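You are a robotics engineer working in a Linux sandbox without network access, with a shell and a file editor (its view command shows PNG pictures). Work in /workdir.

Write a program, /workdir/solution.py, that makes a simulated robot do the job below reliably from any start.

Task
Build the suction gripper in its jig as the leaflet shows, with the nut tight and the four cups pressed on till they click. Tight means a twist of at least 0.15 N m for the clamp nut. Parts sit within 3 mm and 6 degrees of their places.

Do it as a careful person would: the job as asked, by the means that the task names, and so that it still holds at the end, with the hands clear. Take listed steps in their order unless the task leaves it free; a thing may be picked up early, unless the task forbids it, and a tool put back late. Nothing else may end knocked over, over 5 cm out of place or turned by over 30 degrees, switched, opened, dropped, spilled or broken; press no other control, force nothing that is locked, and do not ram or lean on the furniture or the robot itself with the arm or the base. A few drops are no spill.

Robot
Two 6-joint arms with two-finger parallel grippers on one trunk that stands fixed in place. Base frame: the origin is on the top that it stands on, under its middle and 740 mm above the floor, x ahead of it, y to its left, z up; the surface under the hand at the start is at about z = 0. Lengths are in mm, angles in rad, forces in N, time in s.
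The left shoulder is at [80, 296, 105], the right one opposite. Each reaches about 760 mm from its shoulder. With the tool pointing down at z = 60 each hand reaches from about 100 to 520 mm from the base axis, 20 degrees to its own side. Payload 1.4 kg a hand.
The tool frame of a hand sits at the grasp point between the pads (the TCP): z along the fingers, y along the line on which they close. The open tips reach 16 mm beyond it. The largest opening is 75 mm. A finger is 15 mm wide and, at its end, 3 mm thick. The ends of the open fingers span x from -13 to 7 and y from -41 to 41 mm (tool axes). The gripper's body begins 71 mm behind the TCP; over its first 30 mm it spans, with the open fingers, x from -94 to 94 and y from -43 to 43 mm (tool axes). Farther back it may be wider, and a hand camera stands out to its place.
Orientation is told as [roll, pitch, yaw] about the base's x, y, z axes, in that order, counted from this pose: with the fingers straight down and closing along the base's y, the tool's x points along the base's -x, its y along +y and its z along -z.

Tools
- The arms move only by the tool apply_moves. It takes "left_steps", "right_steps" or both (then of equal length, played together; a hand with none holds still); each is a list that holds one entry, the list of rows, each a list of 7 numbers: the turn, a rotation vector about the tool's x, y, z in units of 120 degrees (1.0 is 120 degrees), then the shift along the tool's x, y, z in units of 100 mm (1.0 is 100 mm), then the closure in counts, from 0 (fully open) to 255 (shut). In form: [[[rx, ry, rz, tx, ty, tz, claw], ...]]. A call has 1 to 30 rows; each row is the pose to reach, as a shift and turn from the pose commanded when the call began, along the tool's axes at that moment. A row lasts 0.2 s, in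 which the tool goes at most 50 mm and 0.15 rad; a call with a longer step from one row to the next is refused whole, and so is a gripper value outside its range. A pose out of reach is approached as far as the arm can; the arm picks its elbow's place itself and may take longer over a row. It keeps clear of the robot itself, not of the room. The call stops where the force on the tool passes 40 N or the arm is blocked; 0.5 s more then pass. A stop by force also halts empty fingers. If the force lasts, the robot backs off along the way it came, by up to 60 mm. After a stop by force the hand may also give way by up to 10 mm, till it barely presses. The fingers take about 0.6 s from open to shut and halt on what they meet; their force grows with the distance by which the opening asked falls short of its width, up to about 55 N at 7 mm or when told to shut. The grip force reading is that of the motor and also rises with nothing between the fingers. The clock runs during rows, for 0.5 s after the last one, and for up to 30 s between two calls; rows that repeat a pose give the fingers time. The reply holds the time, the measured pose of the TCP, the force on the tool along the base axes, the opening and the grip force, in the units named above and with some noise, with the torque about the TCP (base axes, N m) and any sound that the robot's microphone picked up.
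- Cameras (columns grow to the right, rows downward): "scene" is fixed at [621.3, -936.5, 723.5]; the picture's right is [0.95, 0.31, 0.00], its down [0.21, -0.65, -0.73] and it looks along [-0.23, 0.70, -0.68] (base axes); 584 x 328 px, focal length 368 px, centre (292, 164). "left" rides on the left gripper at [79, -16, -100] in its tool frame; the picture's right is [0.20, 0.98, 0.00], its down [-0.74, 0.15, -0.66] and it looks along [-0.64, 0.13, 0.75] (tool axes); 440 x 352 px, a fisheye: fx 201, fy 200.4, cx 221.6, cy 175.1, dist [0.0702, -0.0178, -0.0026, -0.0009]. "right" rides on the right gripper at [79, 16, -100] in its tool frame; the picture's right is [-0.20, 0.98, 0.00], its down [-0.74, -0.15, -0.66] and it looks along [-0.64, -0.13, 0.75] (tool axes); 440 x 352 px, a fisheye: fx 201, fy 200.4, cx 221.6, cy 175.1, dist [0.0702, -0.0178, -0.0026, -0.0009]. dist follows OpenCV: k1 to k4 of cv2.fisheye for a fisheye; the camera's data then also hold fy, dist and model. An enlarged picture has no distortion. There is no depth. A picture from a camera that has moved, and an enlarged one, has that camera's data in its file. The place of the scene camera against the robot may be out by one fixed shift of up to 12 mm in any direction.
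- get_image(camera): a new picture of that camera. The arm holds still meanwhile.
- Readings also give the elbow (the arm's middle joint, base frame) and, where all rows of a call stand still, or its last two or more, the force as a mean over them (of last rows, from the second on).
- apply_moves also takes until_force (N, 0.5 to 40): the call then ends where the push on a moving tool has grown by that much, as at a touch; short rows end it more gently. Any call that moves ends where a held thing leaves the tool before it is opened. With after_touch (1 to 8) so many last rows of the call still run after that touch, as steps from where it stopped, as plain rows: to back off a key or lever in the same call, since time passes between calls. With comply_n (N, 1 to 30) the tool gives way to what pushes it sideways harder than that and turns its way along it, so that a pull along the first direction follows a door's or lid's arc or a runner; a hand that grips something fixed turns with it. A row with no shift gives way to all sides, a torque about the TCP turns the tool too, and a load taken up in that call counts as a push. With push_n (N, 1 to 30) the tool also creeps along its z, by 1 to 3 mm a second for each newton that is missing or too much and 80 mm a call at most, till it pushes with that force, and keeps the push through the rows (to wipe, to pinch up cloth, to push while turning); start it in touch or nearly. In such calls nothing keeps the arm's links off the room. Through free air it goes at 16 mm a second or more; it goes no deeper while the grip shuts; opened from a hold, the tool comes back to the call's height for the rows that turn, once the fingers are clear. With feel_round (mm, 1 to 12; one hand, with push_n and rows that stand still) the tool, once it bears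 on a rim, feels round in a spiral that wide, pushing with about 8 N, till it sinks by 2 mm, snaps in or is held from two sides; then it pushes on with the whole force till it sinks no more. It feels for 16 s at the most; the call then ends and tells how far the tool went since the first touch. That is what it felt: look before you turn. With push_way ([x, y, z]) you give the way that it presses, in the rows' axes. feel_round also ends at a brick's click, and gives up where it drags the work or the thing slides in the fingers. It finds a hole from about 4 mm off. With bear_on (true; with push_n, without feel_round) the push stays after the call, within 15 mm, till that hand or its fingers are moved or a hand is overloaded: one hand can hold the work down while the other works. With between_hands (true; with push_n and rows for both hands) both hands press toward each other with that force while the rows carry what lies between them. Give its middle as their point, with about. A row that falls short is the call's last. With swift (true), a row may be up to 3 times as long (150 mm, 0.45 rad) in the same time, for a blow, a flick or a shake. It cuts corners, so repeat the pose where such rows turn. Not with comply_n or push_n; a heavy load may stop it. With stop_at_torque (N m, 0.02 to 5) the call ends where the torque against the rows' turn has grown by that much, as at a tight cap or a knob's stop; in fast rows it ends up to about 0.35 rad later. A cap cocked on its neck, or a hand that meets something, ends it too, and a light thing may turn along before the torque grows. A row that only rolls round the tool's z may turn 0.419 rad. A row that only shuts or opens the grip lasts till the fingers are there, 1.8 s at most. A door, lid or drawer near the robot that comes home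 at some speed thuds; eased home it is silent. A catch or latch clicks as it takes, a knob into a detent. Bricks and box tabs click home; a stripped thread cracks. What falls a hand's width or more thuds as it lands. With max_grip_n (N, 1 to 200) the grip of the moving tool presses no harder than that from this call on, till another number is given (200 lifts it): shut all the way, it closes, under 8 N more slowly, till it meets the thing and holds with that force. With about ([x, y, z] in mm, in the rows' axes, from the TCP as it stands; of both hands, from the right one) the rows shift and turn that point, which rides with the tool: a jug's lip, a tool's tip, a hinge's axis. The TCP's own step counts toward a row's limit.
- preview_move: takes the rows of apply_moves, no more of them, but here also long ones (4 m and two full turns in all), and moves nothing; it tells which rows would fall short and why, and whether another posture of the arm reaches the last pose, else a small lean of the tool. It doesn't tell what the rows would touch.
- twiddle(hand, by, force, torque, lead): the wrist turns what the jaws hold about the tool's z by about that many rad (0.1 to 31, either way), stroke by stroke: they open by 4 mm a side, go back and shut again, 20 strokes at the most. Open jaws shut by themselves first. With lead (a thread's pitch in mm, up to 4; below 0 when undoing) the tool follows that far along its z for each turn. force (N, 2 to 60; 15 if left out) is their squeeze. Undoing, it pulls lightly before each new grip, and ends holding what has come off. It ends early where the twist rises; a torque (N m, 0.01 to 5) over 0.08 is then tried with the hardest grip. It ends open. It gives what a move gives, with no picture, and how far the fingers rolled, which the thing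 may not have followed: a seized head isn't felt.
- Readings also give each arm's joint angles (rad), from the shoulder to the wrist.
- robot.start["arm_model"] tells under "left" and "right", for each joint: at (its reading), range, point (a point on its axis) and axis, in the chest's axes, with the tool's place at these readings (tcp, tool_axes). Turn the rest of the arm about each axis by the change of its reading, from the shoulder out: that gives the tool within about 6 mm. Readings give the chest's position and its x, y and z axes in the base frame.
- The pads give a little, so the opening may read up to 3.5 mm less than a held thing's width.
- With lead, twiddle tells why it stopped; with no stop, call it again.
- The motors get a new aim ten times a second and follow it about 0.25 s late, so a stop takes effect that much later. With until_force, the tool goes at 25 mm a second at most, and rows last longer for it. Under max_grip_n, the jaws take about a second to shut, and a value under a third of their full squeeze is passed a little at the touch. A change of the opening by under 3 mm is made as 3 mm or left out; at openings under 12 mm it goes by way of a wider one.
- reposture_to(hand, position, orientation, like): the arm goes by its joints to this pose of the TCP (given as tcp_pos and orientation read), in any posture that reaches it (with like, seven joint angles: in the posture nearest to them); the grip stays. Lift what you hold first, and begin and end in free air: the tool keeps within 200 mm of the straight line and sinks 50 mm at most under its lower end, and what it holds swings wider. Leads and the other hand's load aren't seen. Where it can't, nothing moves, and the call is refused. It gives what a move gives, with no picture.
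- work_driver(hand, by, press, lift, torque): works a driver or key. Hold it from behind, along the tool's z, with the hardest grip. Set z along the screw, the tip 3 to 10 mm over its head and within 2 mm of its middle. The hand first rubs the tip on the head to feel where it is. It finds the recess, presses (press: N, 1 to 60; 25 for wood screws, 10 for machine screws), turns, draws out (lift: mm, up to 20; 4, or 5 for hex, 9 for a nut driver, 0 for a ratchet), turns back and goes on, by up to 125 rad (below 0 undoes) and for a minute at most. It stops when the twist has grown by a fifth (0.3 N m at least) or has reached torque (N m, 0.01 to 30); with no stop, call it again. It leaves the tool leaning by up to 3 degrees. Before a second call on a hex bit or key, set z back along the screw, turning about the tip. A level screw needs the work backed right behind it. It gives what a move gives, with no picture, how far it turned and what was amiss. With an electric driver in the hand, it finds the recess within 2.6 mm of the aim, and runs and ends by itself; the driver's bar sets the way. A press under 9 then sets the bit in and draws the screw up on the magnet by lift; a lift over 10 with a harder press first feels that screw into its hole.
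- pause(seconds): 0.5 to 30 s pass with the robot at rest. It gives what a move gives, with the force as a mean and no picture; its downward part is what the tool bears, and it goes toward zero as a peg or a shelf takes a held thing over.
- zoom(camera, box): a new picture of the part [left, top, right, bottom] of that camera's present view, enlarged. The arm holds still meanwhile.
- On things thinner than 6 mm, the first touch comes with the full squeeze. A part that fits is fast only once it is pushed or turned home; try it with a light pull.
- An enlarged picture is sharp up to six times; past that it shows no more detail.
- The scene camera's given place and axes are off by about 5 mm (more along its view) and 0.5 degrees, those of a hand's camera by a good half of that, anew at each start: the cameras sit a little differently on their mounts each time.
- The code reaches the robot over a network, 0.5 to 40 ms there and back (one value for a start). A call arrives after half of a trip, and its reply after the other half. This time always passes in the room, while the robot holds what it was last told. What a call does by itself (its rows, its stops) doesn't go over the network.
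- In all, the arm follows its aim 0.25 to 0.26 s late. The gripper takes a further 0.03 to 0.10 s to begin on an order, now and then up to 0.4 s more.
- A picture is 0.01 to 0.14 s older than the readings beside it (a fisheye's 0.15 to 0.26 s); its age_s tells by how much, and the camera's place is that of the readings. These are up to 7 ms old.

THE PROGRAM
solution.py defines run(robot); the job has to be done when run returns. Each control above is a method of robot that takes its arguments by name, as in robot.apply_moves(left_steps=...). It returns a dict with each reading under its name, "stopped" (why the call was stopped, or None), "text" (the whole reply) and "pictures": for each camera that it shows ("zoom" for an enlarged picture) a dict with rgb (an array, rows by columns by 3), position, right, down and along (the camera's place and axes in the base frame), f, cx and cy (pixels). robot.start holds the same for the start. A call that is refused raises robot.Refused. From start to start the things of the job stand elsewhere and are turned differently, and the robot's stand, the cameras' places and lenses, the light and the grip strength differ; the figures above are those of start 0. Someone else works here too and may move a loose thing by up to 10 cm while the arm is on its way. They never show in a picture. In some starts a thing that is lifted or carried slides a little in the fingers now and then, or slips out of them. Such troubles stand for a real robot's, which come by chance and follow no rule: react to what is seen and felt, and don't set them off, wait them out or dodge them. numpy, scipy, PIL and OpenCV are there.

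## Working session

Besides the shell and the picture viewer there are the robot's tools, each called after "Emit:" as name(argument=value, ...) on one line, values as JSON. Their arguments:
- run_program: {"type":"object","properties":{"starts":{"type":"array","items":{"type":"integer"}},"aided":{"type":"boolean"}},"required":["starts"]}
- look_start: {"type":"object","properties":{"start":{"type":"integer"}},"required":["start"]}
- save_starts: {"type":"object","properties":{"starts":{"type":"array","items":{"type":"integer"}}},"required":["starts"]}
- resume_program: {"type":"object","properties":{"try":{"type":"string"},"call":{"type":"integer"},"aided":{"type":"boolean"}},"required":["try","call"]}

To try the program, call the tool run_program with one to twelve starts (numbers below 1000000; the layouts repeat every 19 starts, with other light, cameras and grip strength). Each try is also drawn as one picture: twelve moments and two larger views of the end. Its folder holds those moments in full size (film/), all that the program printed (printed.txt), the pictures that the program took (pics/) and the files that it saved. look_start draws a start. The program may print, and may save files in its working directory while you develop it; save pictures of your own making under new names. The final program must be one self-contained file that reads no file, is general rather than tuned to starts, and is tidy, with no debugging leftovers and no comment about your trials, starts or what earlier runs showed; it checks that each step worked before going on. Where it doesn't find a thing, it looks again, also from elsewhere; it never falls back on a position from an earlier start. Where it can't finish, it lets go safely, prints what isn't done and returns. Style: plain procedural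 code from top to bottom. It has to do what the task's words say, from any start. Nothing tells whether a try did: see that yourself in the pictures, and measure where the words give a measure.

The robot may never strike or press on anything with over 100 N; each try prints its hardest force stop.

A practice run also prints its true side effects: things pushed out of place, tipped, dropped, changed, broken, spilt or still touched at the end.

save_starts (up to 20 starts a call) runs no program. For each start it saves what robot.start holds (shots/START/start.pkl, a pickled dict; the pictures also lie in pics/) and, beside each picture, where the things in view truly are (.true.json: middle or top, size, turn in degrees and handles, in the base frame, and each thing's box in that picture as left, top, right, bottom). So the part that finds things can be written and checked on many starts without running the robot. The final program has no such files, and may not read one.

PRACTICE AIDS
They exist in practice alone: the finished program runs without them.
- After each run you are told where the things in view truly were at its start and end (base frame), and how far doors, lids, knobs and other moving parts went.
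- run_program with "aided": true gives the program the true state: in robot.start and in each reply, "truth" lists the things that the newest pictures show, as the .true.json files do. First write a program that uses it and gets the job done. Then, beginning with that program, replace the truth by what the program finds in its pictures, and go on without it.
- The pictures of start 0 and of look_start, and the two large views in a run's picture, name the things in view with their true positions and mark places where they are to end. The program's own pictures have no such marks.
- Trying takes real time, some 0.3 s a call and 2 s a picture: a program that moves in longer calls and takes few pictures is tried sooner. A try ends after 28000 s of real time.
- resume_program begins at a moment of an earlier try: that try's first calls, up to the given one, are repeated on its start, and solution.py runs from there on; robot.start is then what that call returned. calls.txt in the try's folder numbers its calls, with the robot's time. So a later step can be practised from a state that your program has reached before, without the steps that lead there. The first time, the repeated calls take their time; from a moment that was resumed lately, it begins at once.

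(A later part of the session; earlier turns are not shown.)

```bash
cd /workdir && cat src/60_plan.py src/70_handle.py src/75_fasten.py src/80_job.py
```

```text
# ------------------------------------------------------- choosing how to hold

PAD = np.array([-0.5, 0, 7.0])  # the middle of the pads' grip, in the tool's axes
ALL_ROUND = np.radians(np.arange(0, 360, 15))
TILTS = np.radians([0, 12, 24, 35, 45, 52])

# width: between the pads; holds: the points to grip; headings: where the fingers' back edges may point;
# entry: how far above its seat a part first meets what takes it; keys: the points that have to meet their mates.
GRIPS = {
    "hub": dict(width=14, holds=[(0, 0, 42)], headings=ALL_ROUND, entry=12.5, keys=[(25, 25, 0), (-25, -25, 0)]),
    "stem": dict(width=10, holds=[(0, 0, 42)], headings=ALL_ROUND, entry=12.5, keys=[(0, 0, 0)]),
    "long arm": dict(width=24, holds=[(-23, 0, 13), (23, 0, 13)], headings=[0, np.pi], entry=49, keys=[(95, 0, 0), (-95, 0, 0)]),
    "short arm": dict(width=24, holds=[(0, y, 13) for y in (-32, -26, 26, 32)], headings=[np.pi / 2, -np.pi / 2], entry=49,
                      keys=[(0, 60, 0), (0, -60, 0)]),
    "ejector": dict(width=48, holds=[(0, 0, 14)], headings=[0, np.pi], entry=31, keys=[(0, 17, 0), (0, -17, 0)]),
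    "nut": dict(width=30, holds=[(0, 0, 14)], headings=ALL_ROUND, entry=9, keys=[(0, 0, 0)]),
    "spring": dict(width=16, holds=[(0, 0, 15)], headings=ALL_ROUND, entry=33, keys=[(0, 0, 0)]),
    "cup": dict(width=40, holds=[(0, 0, 22)], headings=ALL_ROUND, entry=8, keys=[(0, 0, 0)]),
}


def wide_gap(kind):
    return min(GRIPS[kind]["width"] + 24, 75)


def narrow_gap(kind):
    return GRIPS[kind]["width"] + 9


def grasps(kind):
    """Tool poses in a part's axes, as (class, turn about the part's axis), and how awkward each class is.

    A round part is held alike from all sides, so one class has them all.
    """
    about, poses, awkward = GRIPS[kind], [], []
    groups = [[heading] for heading in about["headings"]] if KINDS[kind]["folds"] else [about["headings"]]
    for hold, tilt, headings in itertools.product(about["holds"], TILTS, groups):
        poses.append(shift(*hold) @ turn(2, headings) @ turn(1, -tilt) @ DOWN @ shift(-PAD))
        awkward.append(((tilt - 0.21) / 0.3) ** 2 + norm(np.array(hold[:2])) / 30)
    return np.array(poses), np.array(awkward)


def effort(hand, tools, gap, hulls, rise):
    """How hard it is to put the open gripper at each pose, coming from rise (mm) above; inf where it can't be done."""
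    flat = tools.reshape(-1, 4, 4)
    q, cost = angles_for(hand, flat), np.full(len(flat), np.inf)
    able = np.flatnonzero(in_range(q, 0.02) & in_range(angles_for(hand, shift(0, 0, rise) @ flat)) & (flat[:, 2, 2] < -0.4))
    if len(able):
        balls = gripper_balls(hand, gap)
        room, lowest = clearance(flat[able], balls, hulls, 20.0)
        room = np.minimum(room, clearance(shift(0, 0, 25) @ flat[able], balls, hulls, 20.0)[0])
        strain = 1.5 * q[able, 4] ** 2 + 0.15 * q[able, 5] ** 2 + 3 * np.maximum(1 - q[able, 2], 0) + 2 * np.maximum(q[able, 2] - 2.3, 0)
        cost[able] = np.where((room > 1.5) & (lowest > 1.2), strain + 5 * np.exp(-room / 5), np.inf)
    return cost.reshape(tools.shape[:-2])


def twins(kind, T):
    """All the poses in which a part is the same as at T."""
    folds = KINDS[kind]["folds"]
    return T @ turn(2, np.arange(folds) * 2 * np.pi / folds if folds else ALL_ROUND)


def resting_places(thing, count):
    """Poses on free parts of the table at which a part can be set down for a new grip."""
    jig, hulls = S["jig"]["pose"], thing_hulls([thing]) + arm_hulls("left")[:2] + arm_hulls("right")[:2]
    table = things("wall")[0]["pose"]
    spots = np.c_[S["dice"].uniform([60, -560, -np.pi], [520, 560, np.pi], (40 * count, 3))]
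    poses = np.array([upright(*spot) for spot in spots])
    local = moved(inv(table), poses[:, :3, 3])
    reach = norm(poses[:, :2, 3] - S[S["main"]]["base"][:2])
    poses = poses[(local[:, 1] > -740) & (np.abs(local[:, 0] - moved(inv(table), jig[:3, 3])[0]) < 480) & (reach > 170) & (reach < 500)]
    room, _ = clearance(poses, load_balls(thing["kind"], np.eye(4)), hulls, 40.0)
    poses, room = poses[room > 14], room[room > 14]
    return poses[:count], 2 * np.exp(-room[:count] / 20)


def plan(thing, seat):
    """The first step of the best way to bring a part to its seat, by way of the table if need be.

    Returns the hand, the tool's pose on the part, and where to set it down (None for the seat); or None.
    """
    kind, main = thing["kind"], S["main"]
    tools, awkward = grasps(kind)
    hulls = {hand: obstacles(hand, [thing], other_parked=True) for hand in HANDS}
    seats = twins(kind, seat) if KINDS[kind]["folds"] else seat[None]
    seating = effort(main, seats[:, None, None] @ tools, narrow_gap(kind), hulls[main], GRIPS[kind]["entry"] + 12).min((0, 2)) + awkward
    if kind == "nut":
        seating[tools[:, 0, 2, 2] > -0.999] = np.inf  # the hand has to turn it about its own axis
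    taking = {hand: effort(hand, thing["pose"] @ tools, wide_gap(kind), hulls[hand], 10) for hand in HANDS}
    onward, places = {hand: np.where(hand == main, seating, np.inf) for hand in HANDS}, {hand: [None] * len(tools) for hand in HANDS}
    if (taking[main].min(1) + seating).min() > 5:
        poses, tight = resting_places(thing, 60 if KINDS[kind]["folds"] else 25)
        resting = {hand: effort(hand, poses[:, None, None] @ tools, wide_gap(kind), hulls[hand], 10).min(2) for hand in HANDS}
        for _ in range(3 if len(poses) else 0):
            rest = np.min([(resting[hand] + onward[hand]).min(1) for hand in HANDS], axis=0) + tight + 3
            for hand in HANDS:
                through = resting[hand] + rest[:, None] + 0.3 * awkward
                for k in np.flatnonzero(through.min(0) < onward[hand]):
                    onward[hand][k], places[hand][k] = through[:, k].min(), poses[through[:, k].argmin()]
    totals = {hand: taking[hand] + onward[hand][:, None] for hand in HANDS}
    hand = min(HANDS, key=lambda hand: totals[hand].min())
    k, side = np.unravel_index(totals[hand].argmin(), totals[hand].shape)
    log("plan", kind, thing["pose"][:2, 3], hand, "cost", round(totals[hand].min(), 1), "tilt", round(np.degrees(np.pi - lean_of(tools[k, side]))), "to", None if places[hand][k] is None else places[hand][k][:2, 3])  # dev
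    return (hand, tools[k, side], places[hand][k]) if totals[hand].min() < np.inf else None


# ------------------------------------------------------------ handling parts

ASIDE = [(0, 0)] + [(r * np.cos(2.4 * k), r * np.sin(2.4 * k)) for k, r in enumerate(np.linspace(1.1, 2, 8))]


def middle_of(thing):
    return moved(thing["pose"], KINDS[thing["kind"]]["middle"])


def rest_of(T):
    """How a thing at T rests on the table, wherever that is."""
    return shift(-T[0, 3], -T[1, 3]) @ T


def relocate(hand, picture, thing, reach):
    """Fits a loose part near where it was last seen; returns whether it is there."""
    kind, hiding = thing["kind"], bodies(hand, but=[thing])
    standing, T = slide(picture, open_view(picture, hiding), kind, thing["pose"], reach)
    T, share = settle_on_table(picture, kind, T, hiding, 0.03 * KINDS[kind]["size"] + 2, 1.0)
    log("   relocate", kind, round(float(standing), 2), round(float(share), 2), T[:3, 3] - thing["pose"][:3, 3], round(wrap(yaw_of(T) - yaw_of(thing["pose"])), 3), round(picture["f"]))  # dev
    if reach > 20 or share < 0.6: show(kind, picture, [(KINDS[kind]["shape"], T)], hiding)  # dev
    if share > 0.55:
        thing["pose"] = T
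    return share > 0.55


def review(hand, target):
    """Checks the part under the hand and those round it, which may have been moved. Returns whether it was found."""
    picture = peek(hand, middle_of(target), 140)
    for thing in sorted(things(state="loose"), key=lambda thing: norm(middle_of(thing) - middle_of(target))):
        kind, old = thing["kind"], thing["pose"]
        marks = pixels(picture, corners_of(kind, old))
        shown = sampled(open_view(picture, bodies(hand, but=[thing])), marks).mean() > 0.6
        if thing is target or (shown and norm(middle_of(thing) - middle_of(target)) < 130):
            if not relocate(hand, picture, thing, 18):
                found = find(picture, kind, old[:2, 3], 125, bodies(hand, but=[thing], margin=2), sureness=2)
                log("   lost", kind, [(round(float(a), 2), T[:2, 3] - old[:2, 3]) for a, _, T in found])  # dev
                if found and found[0][0] > 0.6:
                    thing["pose"] = found[0][2]
                elif thing is target:
                    return False
    return True


def measure(hand, thing):
    """Takes a close-up of a loose part; returns whether it shows.

    Its size in the picture tells how far off it is, and so how high over the table the arm truly is.
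    """
    arm, kind = S[hand], thing["kind"]
    picture = peek(hand, corners_of(kind, thing["pose"]), 16)
    if not relocate(hand, picture, thing, 21):
        return False
    if kind != "spring":
        T, share, _, _ = fit_pose([picture], KINDS[kind]["shape"], thing["pose"], [4, 4, 4, 0.004, 0.004, 0.05], bodies(hand, but=[thing]),
                                  [], shift(middle_of(thing)), finish=narrowing(picture, kind, thing["pose"], 1.3))
        log("   measure", kind, round(float(share), 2), T[:3, 3] - thing["pose"][:3, 3], "z", round(T[2, 3], 2))  # dev
        show("measure " + kind, picture, [(KINDS[kind]["shape"], T)], bodies(hand, but=[thing]))  # dev
        if share > 0.6:
            seen = inv(picture["pose"]) @ T
            arm["levels"].append([*arm["q"], *seen[:3, 3]])
            learn_errors(hand)
            T = tool_at(hand) @ arm["lens"] @ seen
            thing["pose"] = shift(0, 0, T[2, 3]) @ on_table(T)
    return True


def holding(hand):
    arm = S[hand]
    return arm["load"] is not None and abs(arm["gap"] + 1.5 - GRIPS[arm["load"]["kind"]]["width"]) < 5


def set_gap(hand, gap):
    send(hand, [S[hand]["q"]] * 2, gap)


def rise(hand, height, gap=None):
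    return glide(hand, above(hand, tool_at(hand), height), gap)


def pick(hand, thing, grasp):
    """Takes a loose part with the tool at grasp, in the part's axes. Returns whether it is held."""
    arm, kind, known = S[hand], thing["kind"], thing["pose"]
    T = known @ grasp
    if not (make_room(hand) and travel(hand, angles_for(hand, above(hand, T, 108 - T[2, 3])), wide_gap(kind))):
        return False
    if not (review(hand, thing) and measure(hand, thing)):
        S["things"] = [other for other in S["things"] if other is not thing]
        return False
    thing["pose"] = nearest_twin(kind, thing["pose"], known)
    T = thing["pose"] @ grasp
    if norm(T[:2, 3] - (known @ grasp)[:2, 3]) > 25 or effort(hand, T, wide_gap(kind), obstacles(hand, [thing]), 10) == np.inf:
        return False
    glide(hand, above(hand, T, 108 - T[2, 3]))
    glide(hand, above(hand, T, 10))
    settle(hand, T, 0, 1.2, PAD[None], rounds=4)
    seen = inv(tool_at(hand)) @ thing["pose"]
    set_gap(hand, 0)
    arm["load"] = thing
    arm["grip"] = arm["taken"] = squared(kind, inv(tool_at(hand)) @ thing["pose"])
    thing["state"] = "held"
    log("   closed", arm["gap"], milli(seen @ grasp), milli(arm["grip"] @ grasp))  # dev
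    if holding(hand):
        rise(hand, 40)
    if not holding(hand):
        log("   NOT HELD", arm["gap"])  # dev
        arm["load"], thing["state"] = None, "loose"
        set_gap(hand, wide_gap(kind))
        rise(hand, 60)
    return holding(hand)


def squared(kind, grip):
    """A part's pose in the tool's axes after the pads have centred it and turned it square to themselves."""
    own = moved(inv(grip), PAD)
    closing = grip[1, :3] * [1, 1, 0]
    if len(GRIPS[kind]["headings"]) == 2:
        closing = np.round(closing)
    closing = unit(closing)
    pivot = moved(grip, own - closing * (own @ closing))
    R = motion([0, 0, 0, *np.cross(grip[:3, :3] @ closing, [0, 1, 0])])
    return shift(pivot * [1, 0, 1]) @ R @ shift(-pivot) @ grip


def let_go(hand, state, pose):
    """Opens the fingers and lifts them clear of the part, which is now at pose."""
    arm, thing = S[hand], S[hand]["load"]
    set_gap(hand, narrow_gap(thing["kind"]))
    arm["load"] = None
    thing.update(state=state, pose=pose)
    rise(hand, max(corners_of(thing["kind"], pose)[:, 2].max() + 32 - tool_at(hand)[2, 3], 25))


def best_twin(hand, T, gap, rise):
    """Of the poses like T for the held part, the one that suits the arm best."""
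    arm = S[hand]
    poses = twins(arm["load"]["kind"], T)
    cost = effort(hand, poses @ inv(arm["grip"]), gap, obstacles(hand), rise)
    return poses[cost.argmin()] if cost.min() < np.inf else None


def put(hand, place):
    """Sets the held part down on the table."""
    arm, kind = S[hand], S[hand]["load"]["kind"]
    twin = best_twin(hand, place, wide_gap(kind), 10)
    T = (place if twin is None else twin) @ inv(arm["grip"])
    if not travel(hand, angles_for(hand, above(hand, T, 60))):
        return False
    glide(hand, above(hand, T, 4))
    glide(hand, shift(0, 0, -2) @ T, step=3)
    log("   put", milli(inv(T @ arm["grip"]) @ tool_at(hand) @ arm["grip"]))  # dev
    let_go(hand, "loose", on_table(tool_at(hand) @ arm["grip"]))
    return True


def built_shape():
    jig = S["jig"]["pose"]
    return KINDS["jig"]["shape"] + [part for thing in things(state="built") if thing["kind"] != "spring"
                                    for part in placed(KINDS[thing["kind"]]["shape"], inv(jig) @ thing["pose"])]


def check_grip(hand, picture):
    """Measures how the held part sits in the fingers. Returns whether it was seen well.

    Unless the picture clearly says otherwise, it still sits nearly as it was taken.
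    """
    arm, kind, tool = S[hand], S[hand]["load"]["kind"], tool_at(hand)
    hiding, known, pad, shape = bodies(hand, but=[arm["load"]]), tool @ arm["taken"], tool @ shift(PAD), KINDS[kind]["shape"]
    if kind == "spring":
        T, share = fit_coil(picture, known, [1.5, 0.5, 1.5, 0.02, 0.05, 0.02], hiding, pad)
    else:
        slid, merit, _, _ = fit_pose([picture], shape, tool @ arm["grip"], [4, 1, 4, 0.015, 0.04, 0.02], hiding, [], pad,
                                     finish=narrowing(picture, kind, known, 2.5))
        T, share, _, _ = fit_pose([picture], shape, known, [0.25, 0.15, 0.25, 0.002, 0.003, 0.003], hiding, [], pad,
                                  0.5 * vector(inv(pad) @ slid @ inv(known) @ pad), finish=narrowing(picture, kind, known, 1.3))
        log("   loose", round(float(merit), 2), milli(inv(pad) @ slid @ inv(known) @ pad))  # dev
        if merit > max(share + 0.1, 0.5):
            T, share, arm["taken"] = slid, merit, inv(tool) @ nearest_twin(kind, slid, known)
    log("   in hand", round(float(share), 2), milli(inv(pad) @ T @ inv(known) @ pad), round(picture["f"]))  # dev
    if share > 0.5:
        arm["grip"] = inv(tool) @ nearest_twin(kind, T, known)
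    return share > 0.5


def aim_at(hand, seat):
    """Measures the held part and the jig in one picture. Returns the seat as this arm now sees it."""
    arm, kind, jig = S[hand], S[hand]["load"]["kind"], S["jig"]["pose"]
    picture = peek(hand, np.vstack([corners_of(kind, tool_at(hand) @ arm["grip"]), moved(seat, GRIPS[kind]["keys"])]), 14)
    check_grip(hand, picture)
    hiding = bodies(hand, but=[S["jig"], *things(state="built")])
    px = scale_at(picture, seat[:3, 3])
    seen, share, count, doubt = fit_pose([picture], built_shape(), jig, [2, 2, 0.7, 0.003, 0.003, 0.006], hiding,
                                     [max(3 * px, 5), max(1.5 * px, 4)], shift(seat[:3, 3]), finish=[max(px, 3), 2.5])
    log("   jig", round(float(share), 2), count, milli(inv(shift(seat[:3, 3])) @ seen @ inv(jig) @ shift(seat[:3, 3])), np.sqrt(np.diag(doubt))[:3])  # dev
    show("aim " + kind, picture, [(built_shape(), seen), (KINDS[kind]["shape"], tool_at(hand) @ arm["grip"])], [(fingers(arm["gap"]), tool_at(hand))])  # dev
    return seen @ inv(jig) @ seat if share > 0.4 and count > 15 else seat


def over(hand, seat):
    """Where the held part is, in the axes of its seat."""
    return inv(seat) @ tool_at(hand) @ S[hand]["grip"]


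def line_up(hand, seat, aside):
    """Holds the part just over its seat, so that sinking brings it to the mouth. Returns the seat as the arm sees it."""
    arm, about = S[hand], GRIPS[S[hand]["load"]["kind"]]
    glide(hand, shift(0, 0, about["entry"] + 12) @ seat @ inv(arm["grip"]), step=8)
    for look in range(4):
        seen = aim_at(hand, seat)
        meeting, keys = shift(*aside, about["entry"] - 0.5) @ seen @ inv(arm["grip"]), moved(arm["grip"], about["keys"])
        log("   miss", round(miss_of(hand, meeting, keys), 2))  # dev
        if look == 3 or (look and miss_of(hand, meeting, keys) < 0.5 + 0.2 * look):
            break
        settle(hand, meeting, 5, 0.5, keys)
    log("   hover", milli(over(hand, seen)), arm["force"])  # dev
    return seen


def work_down(hand, seen, height):
    """Lets the part down to a height over its seat, shaking it where it catches. Returns whether it got there."""
    arm = S[hand]
    for side in (1.3, 2.0, 2.6):
        if over(hand, seen)[2, 3] > height:
            wiggle(hand, arm["grip"][:3, 3], 2.5, side, 150)
            log("   wiggled", milli(over(hand, seen)), arm["force"])  # dev
    return over(hand, seen)[2, 3] <= height


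def insert(hand, seat):
    """Lowers the held part into its seat. Returns the seat as the arm sees it, if the part is home."""
    arm, kind = S[hand], S[hand]["load"]["kind"]
    entry = GRIPS[kind]["entry"]
    seat = best_twin(hand, seat, narrow_gap(kind), entry + 12)
    if seat is None or not travel(hand, angles_for(hand, above(hand, shift(0, 0, entry) @ seat @ inv(arm["grip"]), 30))):
        return None
    for aside in ASIDE:
        seen = line_up(hand, seat, aside)
        sink(hand, over(hand, seen)[2, 3] - entry + 6)
        log("   sunk", milli(over(hand, seen)), arm["force"])  # dev
        checkpoint("sunk " + kind)  # dev
        if kind in ("nut", "cup"): raise Stop  # dev
        if work_down(hand, seen, entry - 4):
            glide(hand, shift(0, 0, -3) @ seen @ inv(arm["grip"]), step=4)
            log("   down", milli(over(hand, seen)), arm["force"])  # dev
            if work_down(hand, seen, 2):
                return seen
    return None


# ---------------------------------------------------------- the nut, the cups

PITCH = 1.25


def circle(hand, seat, height, drop=0.0):
    """Joint angles that take the upright tool clockwise round the nut, as far as the wrist allows."""
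    way = seat[:2, 3] - S[hand]["base"][:2]
    turns, hold = np.linspace(-2, 2, 33), GRIPS["nut"]["holds"][0][2]
    tools = np.array([upright(*seat[:2, 3], np.arctan2(way[1], way[0]) - a, seat[2, 3] + hold + height - drop * a / 4)
                      @ DOWN @ shift(-PAD + [1.5, 0, 0]) for a in turns])
    path = angles_for(hand, tools)
    room, _ = clearance(tools, gripper_balls(hand, 45), obstacles(hand, things(state="built") + [S["jig"]]))
    return path[in_range(path, 0.05) & (room > 5)]


def twist_home(hand):
    """Twists the nut well beyond what is asked. Returns the twist that it bore while standing still (N m)."""
    arm = S[hand]
    send(hand, [arm["q"]] * 2, 0, max_grip_n=200)
    for _ in range(6):
        q = arm["q"]
        order = q + bearing(hand, PAD, [0, 0, 0], -550)
        send(hand, [*np.linspace(q, order, 4), *[order] * 4])
        log("   twist", (arm["q"] - q) * 1000, (order - arm["q"]) * STIFFNESS / 1000, arm["torque"], arm["gap"])  # dev
        if arm["q"][5] - q[5] < 0.02:
            break
    borne = abs(arm["torque"][2])
    send(hand, [arm["q"]] * 2)
    return borne


def tighten(hand, seat):
    """Screws the held nut down, stroke by stroke. Returns whether it is tight."""
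    arm = S[hand]
    height = over(hand, seat)[2, 3] + 0.5
    for _ in range(18):
        send(hand, [arm["aim"]] * 2, 0, max_grip_n=18)
        path, heading, before = circle(hand, seat, height, PITCH * 4 / (2 * np.pi)), yaw_of(tool_at(hand)), len(S["heard"])
        follow(hand, np.vstack([arm["q"], path[path[:, 5] > arm["q"][5] + 0.05]]), lead=bearing(hand, PAD, [0, 0, -2]), stop_at_torque=0.2)
        height = max(height - PITCH * ((heading - yaw_of(tool_at(hand)) + 0.3) % (2 * np.pi) - 0.3) / (2 * np.pi), 0)
        log("   stroke", round(height, 1), arm["gap"], moved(inv(seat) @ tool_at(hand), PAD), arm["torque"])  # dev
        if "torque grew" in S["heard"][before:] and arm["q"][5] < 1.7 and twist_home(hand) > 0.25:
            return True
        set_gap(hand, 42)
        path = circle(hand, seat, height)[::-1]
        follow(hand, np.vstack([arm["q"], path[path[:, 5] < arm["q"][5]]]))
    return False


# ------------------------------------------------------------------ the job

def seats():
    """Each part's place in the jig, in the leaflet's order; of two like places, the farther one comes first."""
    jig, base = S["front"], S[S["main"]]["base"]
    posts = sorted(SEATS, key=lambda xy: -norm(moved(jig, [*xy, 0]) - base))
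    order = [("hub", 0, 0, FLOOR), *[("stem", x, y, FLOOR) for x, y in posts], ("long arm", 0, 0, 32.5), ("short arm", 0, 0, 32.5),
             ("ejector", 0, 0, 48.5), ("nut", 0, 0, 70.5), *[("spring", x, y, 48.5) for x, y in posts], *[("cup", x, y, 74) for x, y in posts]]
    return [(kind, jig @ shift(x, y, z)) for kind, x, y, z in order]


def bring(kind, seat):
    """Brings one part to its seat. Returns whether it is there."""
    for _ in range(10):
        if not things(kind, "loose"):
            search()
        loose = sorted(things(kind, "loose"), key=lambda thing: norm(thing["pose"][:2, 3] - S[S["main"]]["base"][:2]))
        thing, step = next(((thing, step) for thing in loose for step in [plan(thing, seat)] if step), (None, None))
        if step is None:
            return False
        hand, grasp, place = step
        if not pick(hand, thing, grasp):
            continue
        checkpoint("held " + kind)  # dev
        if place is not None:
            put(hand, place)
        elif insert(hand, seat) is not None:
            let_go(hand, "built", seat)
            return True
        else:
            return False
    return False
```

```bash
cd /workdir && cat src/30_vision.py src/35_find.py
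```

```text
# ------------------------------------------------------------------ vision

def prepared(picture, pose=None):
    """Adds the camera's pose and the picture as lightness and two white-balanced colour planes."""
    told = shift(picture["position"])
    told[:3, :3] = Rotation.from_matrix(np.c_[picture["right"], picture["down"], picture["along"]]).as_matrix()
    rgb = picture["rgb"].astype(np.float32)
    sample = rgb[::4, ::4].reshape(-1, 3)
    sample = sample[(np.ptp(sample, axis=1) < 0.3 * sample.max(1)) & (sample.min(1) > 25) & (sample.max(1) < 250)]
    if len(sample) > 200:
        rgb /= np.median(sample / sample.mean(1, keepdims=True), axis=0).astype(np.float32)
    return dict(picture, told=told, pose=told if pose is None else pose, balanced=rgb, planes=planes_of(rgb),
                size=rgb.shape[1::-1], tints={})


def planes_of(rgb):
    return rgb @ np.array([[0.3, 1, 0.5], [0.55, -1, 0.5], [0.15, 0, -1]], np.float32)


def project(picture, points):
    """Pixels of points given in the camera's own axes."""
    x, y, z = np.moveaxis(np.asarray(points, float), -1, 0)
    if picture.get("model") == "fisheye":
        r = np.hypot(x, y) + 1e-9
        t = np.minimum(np.arctan2(r, z), 1.4)
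        scale = t * np.polyval([*picture["dist"][::-1], 1], t * t) / r
    else:
        scale = 1 / np.maximum(z, 1e-3)
    return np.stack([picture["f"] * scale * x + picture["cx"] - 0.5,
                     picture.get("fy", picture["f"]) * scale * y + picture["cy"] - 0.5], -1)


def pixels(picture, points):
    return project(picture, moved(inv(picture["pose"]), points))


def inside(picture, uv, border=2.0):
    return np.all((uv >= border) & (uv <= np.array(picture["size"]) - 1 - border), axis=-1)


def sampled(image, uv):
    flat = np.ascontiguousarray(uv, np.float32).reshape(-1, uv.shape[-2], 2)
    values = cv2.remap(image, flat, None, cv2.INTER_LINEAR, borderMode=cv2.BORDER_REPLICATE)
    return values.reshape(uv.shape[:-1] + image.shape[2:])


def cast(eye, rays, bodies):
    """Distance to, and shaded colour of, what each ray meets among (shape, pose) bodies."""
    depth, colour = np.full(len(rays), 1e9), np.tile(np.array(TABLE, float), (len(rays), 1))
    for shape, T in bodies:
        origin, local = moved(inv(T), eye), rays @ T[:3, :3]
        for part in shape:
            towards = part["middle"] - origin
            near = np.flatnonzero((local @ towards) ** 2 > towards @ towards - part["radius"] ** 2)
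            if not len(near):
                continue
            slope = local[near] @ part["normals"].T
            t = (part["offsets"] - part["normals"] @ origin) / np.where(np.abs(slope) < 1e-9, 1e-9, slope)
            entries = np.where(slope < -1e-9, t, -1e9)
            enter, leave = entries.max(1), np.where(slope >= -1e-9, t, 1e9).min(1)
            hit = (enter < leave) & (enter > 0) & (enter < depth[near])
            up = part["normals"][entries.argmax(1)[hit]] @ T[2, :3]
            depth[near[hit]] = enter[hit]
            colour[near[hit]] = part["colour"] * (0.62 + 0.38 * np.maximum(up, -0.5))[:, None]
    return depth, colour


def outline(picture, shape, T, others, most=500, faint=False):
    """Visible edge points of a shape: own coordinates, normals in the picture, and the change of colour across.

    With faint, it includes the stretches of the silhouette that have much the colour of what lies behind.
    """
    eye = picture["pose"][:3, 3]
    edges = np.vstack([part["edges"] for part in shape])
    sight = moved(inv(T), eye) - edges[:, :3]
    front = np.c_[np.sum(sight * edges[:, 6:9], 1), np.sum(sight * edges[:, 9:12], 1)] > 0
    crease = front.all(1) & (np.sum(edges[:, 6:9] * edges[:, 9:12], 1) < 0.6)
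    edges = edges[(front[:, 0] != front[:, 1]) | crease]
    edges = edges[inside(picture, pixels(picture, moved(T, edges[:, :3])), 4)]
    edges = edges[np.linspace(0, len(edges) - 1, min(len(edges), 2 * most)).astype(int)]
    points, along = moved(T, edges[:, :3]), edges[:, 3:6] @ T[:3, :3].T
    reach = norm(points - eye)
    across = unit(np.cross(along, points - eye))
    uv = pixels(picture, points)
    tangent = unit(pixels(picture, points + 0.1 * along) - uv)
    normal = np.c_[-tangent[:, 1], tangent[:, 0]]
    px_per_mm = np.sum((pixels(picture, points + 0.1 * across) - uv) * normal, 1) / 0.1
    aside = across / np.where(np.abs(px_per_mm) < 1e-3, 1e-3, px_per_mm)[:, None]
    rays = unit(points - eye + np.array([-2.5, -0.3, 0.3, 2.5])[:, None, None] * aside)
    depth, colour = cast(eye, rays.reshape(-1, 3), [(shape, T), *others])
    depth, colour = depth.reshape(4, -1), planes_of(colour.reshape(4, -1, 3))
    change = colour[2] - colour[1]
    clean = np.maximum(norm(colour[0] - colour[1]), norm(colour[3] - colour[2])) < 0.45 * np.maximum(norm(change), 12)
    marked = (norm(change) > 12) | (faint & (np.ptp(depth[1:3], axis=0) > 4))
    keep = clean & marked & (depth[1:3].max(0) > reach - 0.3 - norm(aside))
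    return edges[keep, :3] - edges[keep, 12:] * [0, 0, 1], normal[keep], change[keep]


def responses(picture, uv, normal, change, reach):
    """How strongly the picture shows the expected change at each half pixel along the normals.

    With no change given, any counts, lightness most: that is exact on shiny things, whose rims lose their colour.
    """
    steps = np.arange(-reach - 2, reach + 2.1, 0.5)
    line = uv[:, None] + steps[:, None] * normal[:, None]
    tangent = np.c_[-normal[:, 1], normal[:, 0]][:, None]
    profile = sum(sampled(picture["planes"], line + k * tangent) for k in (-1.2, 0, 1.2)) / 3
    slope = ndimage.gaussian_filter1d(profile, 1.8, axis=1, order=1) * 2
    if change is None:
        response = norm(slope * [1, 0.35, 0.35])
    else:
        coloured = norm(change[:, 1:]) > 25
        response = np.einsum("nsc,nc->ns", slope, unit(change * np.where(coloured[:, None], [0.05, 1, 1], [1, 0, 0])))
        response[~coloured] -= 0.5 * norm(slope[~coloured][..., 1:])
    response[~inside(picture, line, 1)] = 0
    return steps[4:-4], response[:, 4:-4]


def matches(picture, uv, normal, change, reach):
    """Offset along each normal to the likeliest edge, and its strength."""
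    steps, response = responses(picture, uv, normal, change, reach)
    peak = (response[:, 1:-1] > response[:, :-2]) & (response[:, 1:-1] >= response[:, 2:])
    merit = np.where(peak, np.minimum(response[:, 1:-1], 25) * np.exp(-(steps[1:-1] / reach) ** 2), 0)
    best, rows = merit.argmax(1) + 1, np.arange(len(uv))
    a, b, c = response[rows, best - 1], response[rows, best], response[rows, best + 1]
    return steps[best] + 0.25 * np.clip((a - c) / np.minimum(a - 2 * b + c, -1e-6), -1, 1), np.where(merit.max(1) > 0, b, 0)


def fit_pose(pictures, shape, T0, spread, others=(), reaches=(8, 4, 2.5), frame=None, start=np.zeros(6), most=500, finish=()):
    """Moves a shape until its edges lie on those in the pictures.

    spread says how far it may be from T0, in mm and rad along the axes of frame (its own, if none is given).
    Returns the pose, the share of its edges that were found, their number, and the pose's covariance.
    """
    frame = T0 if frame is None else frame
    x, rest = np.array(start, float), inv(frame) @ T0
    prior, nudges = np.diag(1 / np.square(spread)), np.diag([0.01] * 3 + [1e-4] * 3)
    share, count, stiffness = 0.0, 0, prior
    for stage, reach in enumerate([*reaches, *finish]):
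        T, found = frame @ motion(x) @ rest, []
        for picture in pictures:
            points, normal, change = outline(picture, shape, T, others, most, stage >= len(reaches))
            if len(points):
                uv = pixels(picture, moved(T, points))
                offset, strength = matches(picture, uv, normal, change if stage < len(reaches) else None, reach)
                found.append((picture, points, normal, np.sum(uv * normal, 1) + offset, strength))
        if not found:
            return T, 0.0, 0, inv(prior)
        strength = np.concatenate([f[4] for f in found])
        trust = np.clip((strength - 1) / 3, 0, 1)

        def misses(v):
            P = frame @ motion(v) @ rest
            return np.concatenate([np.sum(pixels(f[0], moved(P, f[1])) * f[2], 1) - f[3] for f in found])

        for scale in np.geomspace(0.6 * reach, max(0.15 * reach, 0.5), 4):
            miss = misses(x)
            J = np.array([(misses(x + nudge) - miss) / nudge.sum() for nudge in nudges])
            weight = trust / (1 + (miss / scale) ** 2) ** 2 / (2 * scale) ** 2
            stiffness = (J * weight) @ J.T + prior
            x = x - np.linalg.solve(stiffness, (J * weight) @ miss + prior @ x)
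        good = (np.abs(misses(x)) < 0.48 * reach) & (strength > 1.8)
        share, count = good.mean(), int(good.sum())
    return frame @ motion(x) @ rest, share, count, inv(stiffness)


def fit_coil(picture, T0, spread, others, frame):
    """Moves a spring until its wire lies on the bright ridges of a picture; returns its pose and how well it fits."""
    eye, middle = picture["pose"][:3, 3], moved(T0, [0, 0, 12])
    blur = max(0.5 * scale_at(picture, middle), 0.5)
    light = np.log(picture["planes"][..., 0] + 4)
    ridges = np.tanh((cv2.GaussianBlur(light, (0, 0), blur) - cv2.GaussianBlur(light, (0, 0), 3 * blur)) / 0.08)
    mask, gleam = open_view(picture, others), 0.7 * unit(unit(eye - middle) + [0, 0, 1])
    sizes = np.r_[spread, 2]
    x = S["dice"].uniform(-1.6, 1.6, (3000, 7)) * sizes
    for narrow in (0.8, 0.5, 0.3, 0.15):
        own = COIL @ (inv(frame) @ T0 @ turn(2, x[:, 6]))[:, :3, :3].transpose(0, 2, 1) + (inv(frame) @ T0)[:3, 3]
        own = own @ Rotation.from_rotvec(x[:, 3:6]).as_matrix().transpose(0, 2, 1) + x[:, None, :3]
        wire = moved(frame, own) + gleam
        uv, gaps = pixels(picture, wire), pixels(picture, wire - 2.75 * T0[:3, 2])
        seen = sampled(mask, uv) * sampled(mask, gaps)
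        merit = ((sampled(ridges, uv) - sampled(ridges, gaps)) * seen).sum(1) / np.maximum(seen.sum(1), 60)
        order = np.argsort(0.004 * np.square(x / sizes)[:, :6].sum(1) - merit)
        best, share = x[order[0]], 1.8 * merit[order[0]]
        x = np.repeat(x[order[:25]], 24, 0)
        x[1:] += narrow * S["dice"].normal(size=x[1:].shape) * np.minimum(sizes, [1, 1, 1, 0.06, 0.06, 0.06, 0.5])
    return frame @ motion(best[:6]) @ inv(frame) @ T0 @ turn(2, best[6]), share


def narrowing(picture, kind, T, reach):
    """How far to seek a thing's edges (pixels) in each round of a fit, beginning with reach (mm)."""
    scale = scale_at(picture, moved(T, KINDS[kind]["middle"]))
    last = max(2.5, KINDS[kind].get("rough", 0.55) * scale)
    first = max(1.2 * last, reach * scale)
    return np.geomspace(first, last, 3 + int(np.log2(first / last)))


def fit_kind(picture, kind, T0, spread, others, reach, frame):
    """Fits a thing whose edges lie within reach (mm) of where they are at T0; returns its pose and how well it fits."""
    if kind == "spring":
        return fit_coil(picture, T0, spread, others, frame)
    return fit_pose([picture], KINDS[kind]["shape"], T0, spread, others, narrowing(picture, kind, T0, reach), frame)[:2]


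# ----------------------------------------------------------- finding things

HUES = {"red": (-14, 11, 0.5), "orange": (13, 33, 0.5), "brass": (35, 58, 0.42), "green": (61, 170, 0.3), "blue": (195, 230, 0.5)}
ENOUGH = {"light": 0.25, "dark": 0.35, "busy": 0.25}  # how much a thing has to stand out; 0.5 for a colour


def tint_of(rgb, tint):
    """How much each pixel has of a colour, of lightness or of darkness."""
    hue, saturation, value = cv2.split(cv2.cvtColor(rgb.astype(np.float32), cv2.COLOR_RGB2HSV))
    if tint in HUES:
        low, high, least = HUES[tint]
        off = np.abs(wrap(hue - (low + high) / 2, 360)) - (high - low) / 2
        return np.clip(0.5 - off / 4, 0, 1) * np.clip((saturation - least) * 8 + 0.5, 0, 1) * (value > 12)
    return np.log(value + 4) * (-1 if tint == "dark" else 1)


def tint_map(picture, tint, px_per_mm):
    """A picture's map of one tint; "busy" is fine detail, such as print or a spring's wire."""
    blur = 2 ** np.clip(np.round(np.log2(0.6 * px_per_mm) * 2) / 2, -0.5, 2) if tint == "busy" else 0.7
    if (tint, blur) not in picture["tints"]:
        if tint == "busy":
            light = np.log(picture["planes"][..., 0] + 4)
            detail = np.abs(cv2.GaussianBlur(light, (0, 0), blur) - cv2.GaussianBlur(light, (0, 0), 2.5 * blur))
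            values = np.clip(cv2.GaussianBlur(detail, (0, 0), 1.5 * blur) / 0.05, 0, 1)
        else:
            values = tint_of(cv2.GaussianBlur(picture["balanced"], (0, 0), blur), tint)
        picture["tints"][tint, blur] = values.astype(np.float32)
    return picture["tints"][tint, blur]


def open_view(picture, bodies):
    """1 where none of the bodies covers the picture."""
    mask = np.ones(picture["size"][::-1], np.uint8)
    for shape, T in bodies:
        for part in shape:
            corners = moved(inv(picture["pose"]) @ T, part["corners"])
            ahead, behind = corners[corners[:, 2] > 10], corners[corners[:, 2] <= 10]
            a, b = np.repeat(ahead, len(behind), 0), np.tile(behind, (len(ahead), 1))
            corners = np.vstack([ahead, a + (b - a) * (10 - a[:, 2:]) / (b[:, 2:] - a[:, 2:])])
            if len(corners):
                cv2.fillConvexPoly(mask, cv2.convexHull(np.clip(project(picture, corners), -3e4, 3e4).astype(np.int32)), 0)
    return cv2.copyMakeBorder(mask[1:-1, 1:-1], 1, 1, 1, 1, cv2.BORDER_CONSTANT).astype(np.float32)


def rays_through(picture, uv):
    local = np.concatenate([(uv + 0.5 - [picture["cx"], picture["cy"]]) / picture["f"], np.ones_like(uv[..., :1])], -1)
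    return unit(local @ picture["pose"][:3, :3].T)


def at_height(picture, uv, z):
    eye, ray = picture["pose"][:3, 3], rays_through(picture, uv)
    return eye + ray * (z - eye[2]) / ray[..., 2:]


def scale_at(picture, point):
    return picture["f"] / max(moved(inv(picture["pose"]), point)[2], 20)


def blobs(picture, mask, kind, centre, reach, height):
    """Spots at a height over the table where a blob of the kind's tint and size shows, the clearest first."""
    size, tint = KINDS[kind]["size"], KINDS[kind]["tint"]
    step = np.clip(size / 5, 2.5, 6)
    line = np.arange(-reach - 2 * size, reach + 2 * size, step)
    grid = np.stack([*np.meshgrid(centre[0] + line, centre[1] + line), np.full((len(line),) * 2, height)], -1)
    uv = pixels(picture, grid)
    seen = sampled(mask, uv)
    values = sampled(tint_map(picture, tint, scale_at(picture, [*centre[:2], 0])), uv) * seen
    (inner, cover), (outer, wide) = [[cv2.GaussianBlur(m, (0, 0), k * size / step) for m in (values, seen)] for k in (0.45, 1.4)]
    merit = np.where((cover > 0.3) & (norm(grid[..., :2] - centre[:2]) < reach), inner / (cover + 1e-6) - outer / (wide + 1e-6), 0)
    peaks = (merit == ndimage.maximum_filter(merit, int(1.5 * size / step) | 1)) & (merit > 0.03)
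    return grid[peaks][np.argsort(-merit[peaks])]


def slide(picture, mask, kind, T, reach):
    """Slides a thing's silhouette over its map; returns how well it stands out at best, and the pose there."""
    shape, tint = KINDS[kind]["shape"], KINDS[kind]["tint"]
    middle = moved(T, KINDS[kind]["middle"])
    scale = scale_at(picture, middle)
    corners = pixels(picture, moved(T, np.vstack([part["corners"] for part in shape])))
    low, high = corners.min(0), corners.max(0)
    cell = (high - low).max() / 36
    rim, spare = 4, int(np.clip(reach * scale / cell, 2, 40))
    uv = np.stack(np.meshgrid(*[np.arange(a - (rim + spare) * cell, b + (rim + spare) * cell, cell) for a, b in zip(low, high)]), -1)
    rays = rays_through(picture, uv[spare:-spare, spare:-spare])
    depth, colour = cast(picture["pose"][:3, 3], rays.reshape(-1, 3), [(shape, T)])
    body = (depth < 1e8).reshape(rays.shape[:2]).astype(np.uint8)
    around = cv2.dilate(body, np.ones((2 * rim - 1,) * 2, np.uint8)) - body
    if tint != "busy":
        shown = tint_of(colour.reshape(rays.shape), tint)
        body = body * (shown > shown[0, 0] + 0.3)
    seen = sampled(mask, uv)
    values = sampled(tint_map(picture, tint, scale), uv) * seen
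    (inner, cover), (outer, wide) = [[cv2.matchTemplate(m, np.float32(w / max(w.sum(), 1)), cv2.TM_CCORR) for m in (values, seen)]
                                     for w in (body, around)]
    merit = np.where((cover > 0.45) & (wide > 0.3), (inner / (cover + 1e-6) - outer / (wide + 1e-6)) * np.minimum(cover + 0.3, 1), -1)
    row, column = np.unravel_index(merit.argmax(), merit.shape)
    there = at_height(picture, pixels(picture, middle) + (np.array([column, row]) - spare) * cell, middle[2])
    return merit.max(), shift(there - middle) @ T


def find(picture, kind, centre, reach, hiding, rests=(np.eye(4),), most=1, sureness=2.0):
    """The things of a kind within reach of a spot, as (merit, pose), the surest first.

    hiding are the bodies that may cover them; sureness is how well the table's height is known (mm).
    """
    about, mask, found = KINDS[kind], open_view(picture, hiding), []
    height = np.mean([moved(rest, about["middle"])[2] for rest in rests])
    for spot in blobs(picture, mask, kind, np.asarray(centre, float), reach, height)[:3 * most + 3]:
        trials = []
        for rest in rests:
            folds = about["folds"] if lean_of(rest) < 0.1 else 1
            for yaw in np.arange(0, 2 * np.pi / folds - 0.01, np.pi / 12) if folds else [0]:
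                T = turn(2, yaw) @ rest
                T = shift(*(spot - moved(T, about["middle"]))[:2]) @ T
                trials.append(slide(picture, mask, kind, T, 0.8 * about["size"] + 2))
        trials.sort(key=lambda trial: -trial[0])
        fits = []
        for standing, T in trials[:2]:
            if standing > ENOUGH.get(about["tint"], 0.5) and standing > 0.85 * trials[0][0]:
                T, share = settle_on_table(picture, kind, T, hiding, 0.08 * about["size"] + 2, sureness)
                fits.append((share, standing, T))
        if fits:
            share, standing, T = max(fits, key=lambda fit: fit[0])
            if all(norm(T[:2, 3] - other[:2, 3]) > about["size"] for _, _, other in found):
                found.append((share, standing, T))
    return sorted(found, key=lambda f: -f[0])


def settle_on_table(picture, kind, T, hiding, reach, sureness):
    """Fits a thing that rests on a level surface and lies within reach (mm) of T."""
    spread = [2 * reach, 2 * reach, sureness, sureness / 800, sureness / 800, 0.3 if KINDS[kind]["folds"] or lean_of(T) > 0.1 else 1e-4]
    starts = [T, T @ turn(2, np.pi)] if kind == "ejector" else [T]  # its dark body alone doesn't tell which way round it is
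    return max((fit_kind(picture, kind, P, spread, hiding, reach, shift(moved(T, KINDS[kind]["middle"]))) for P in starts),
               key=lambda fit: fit[1])
```

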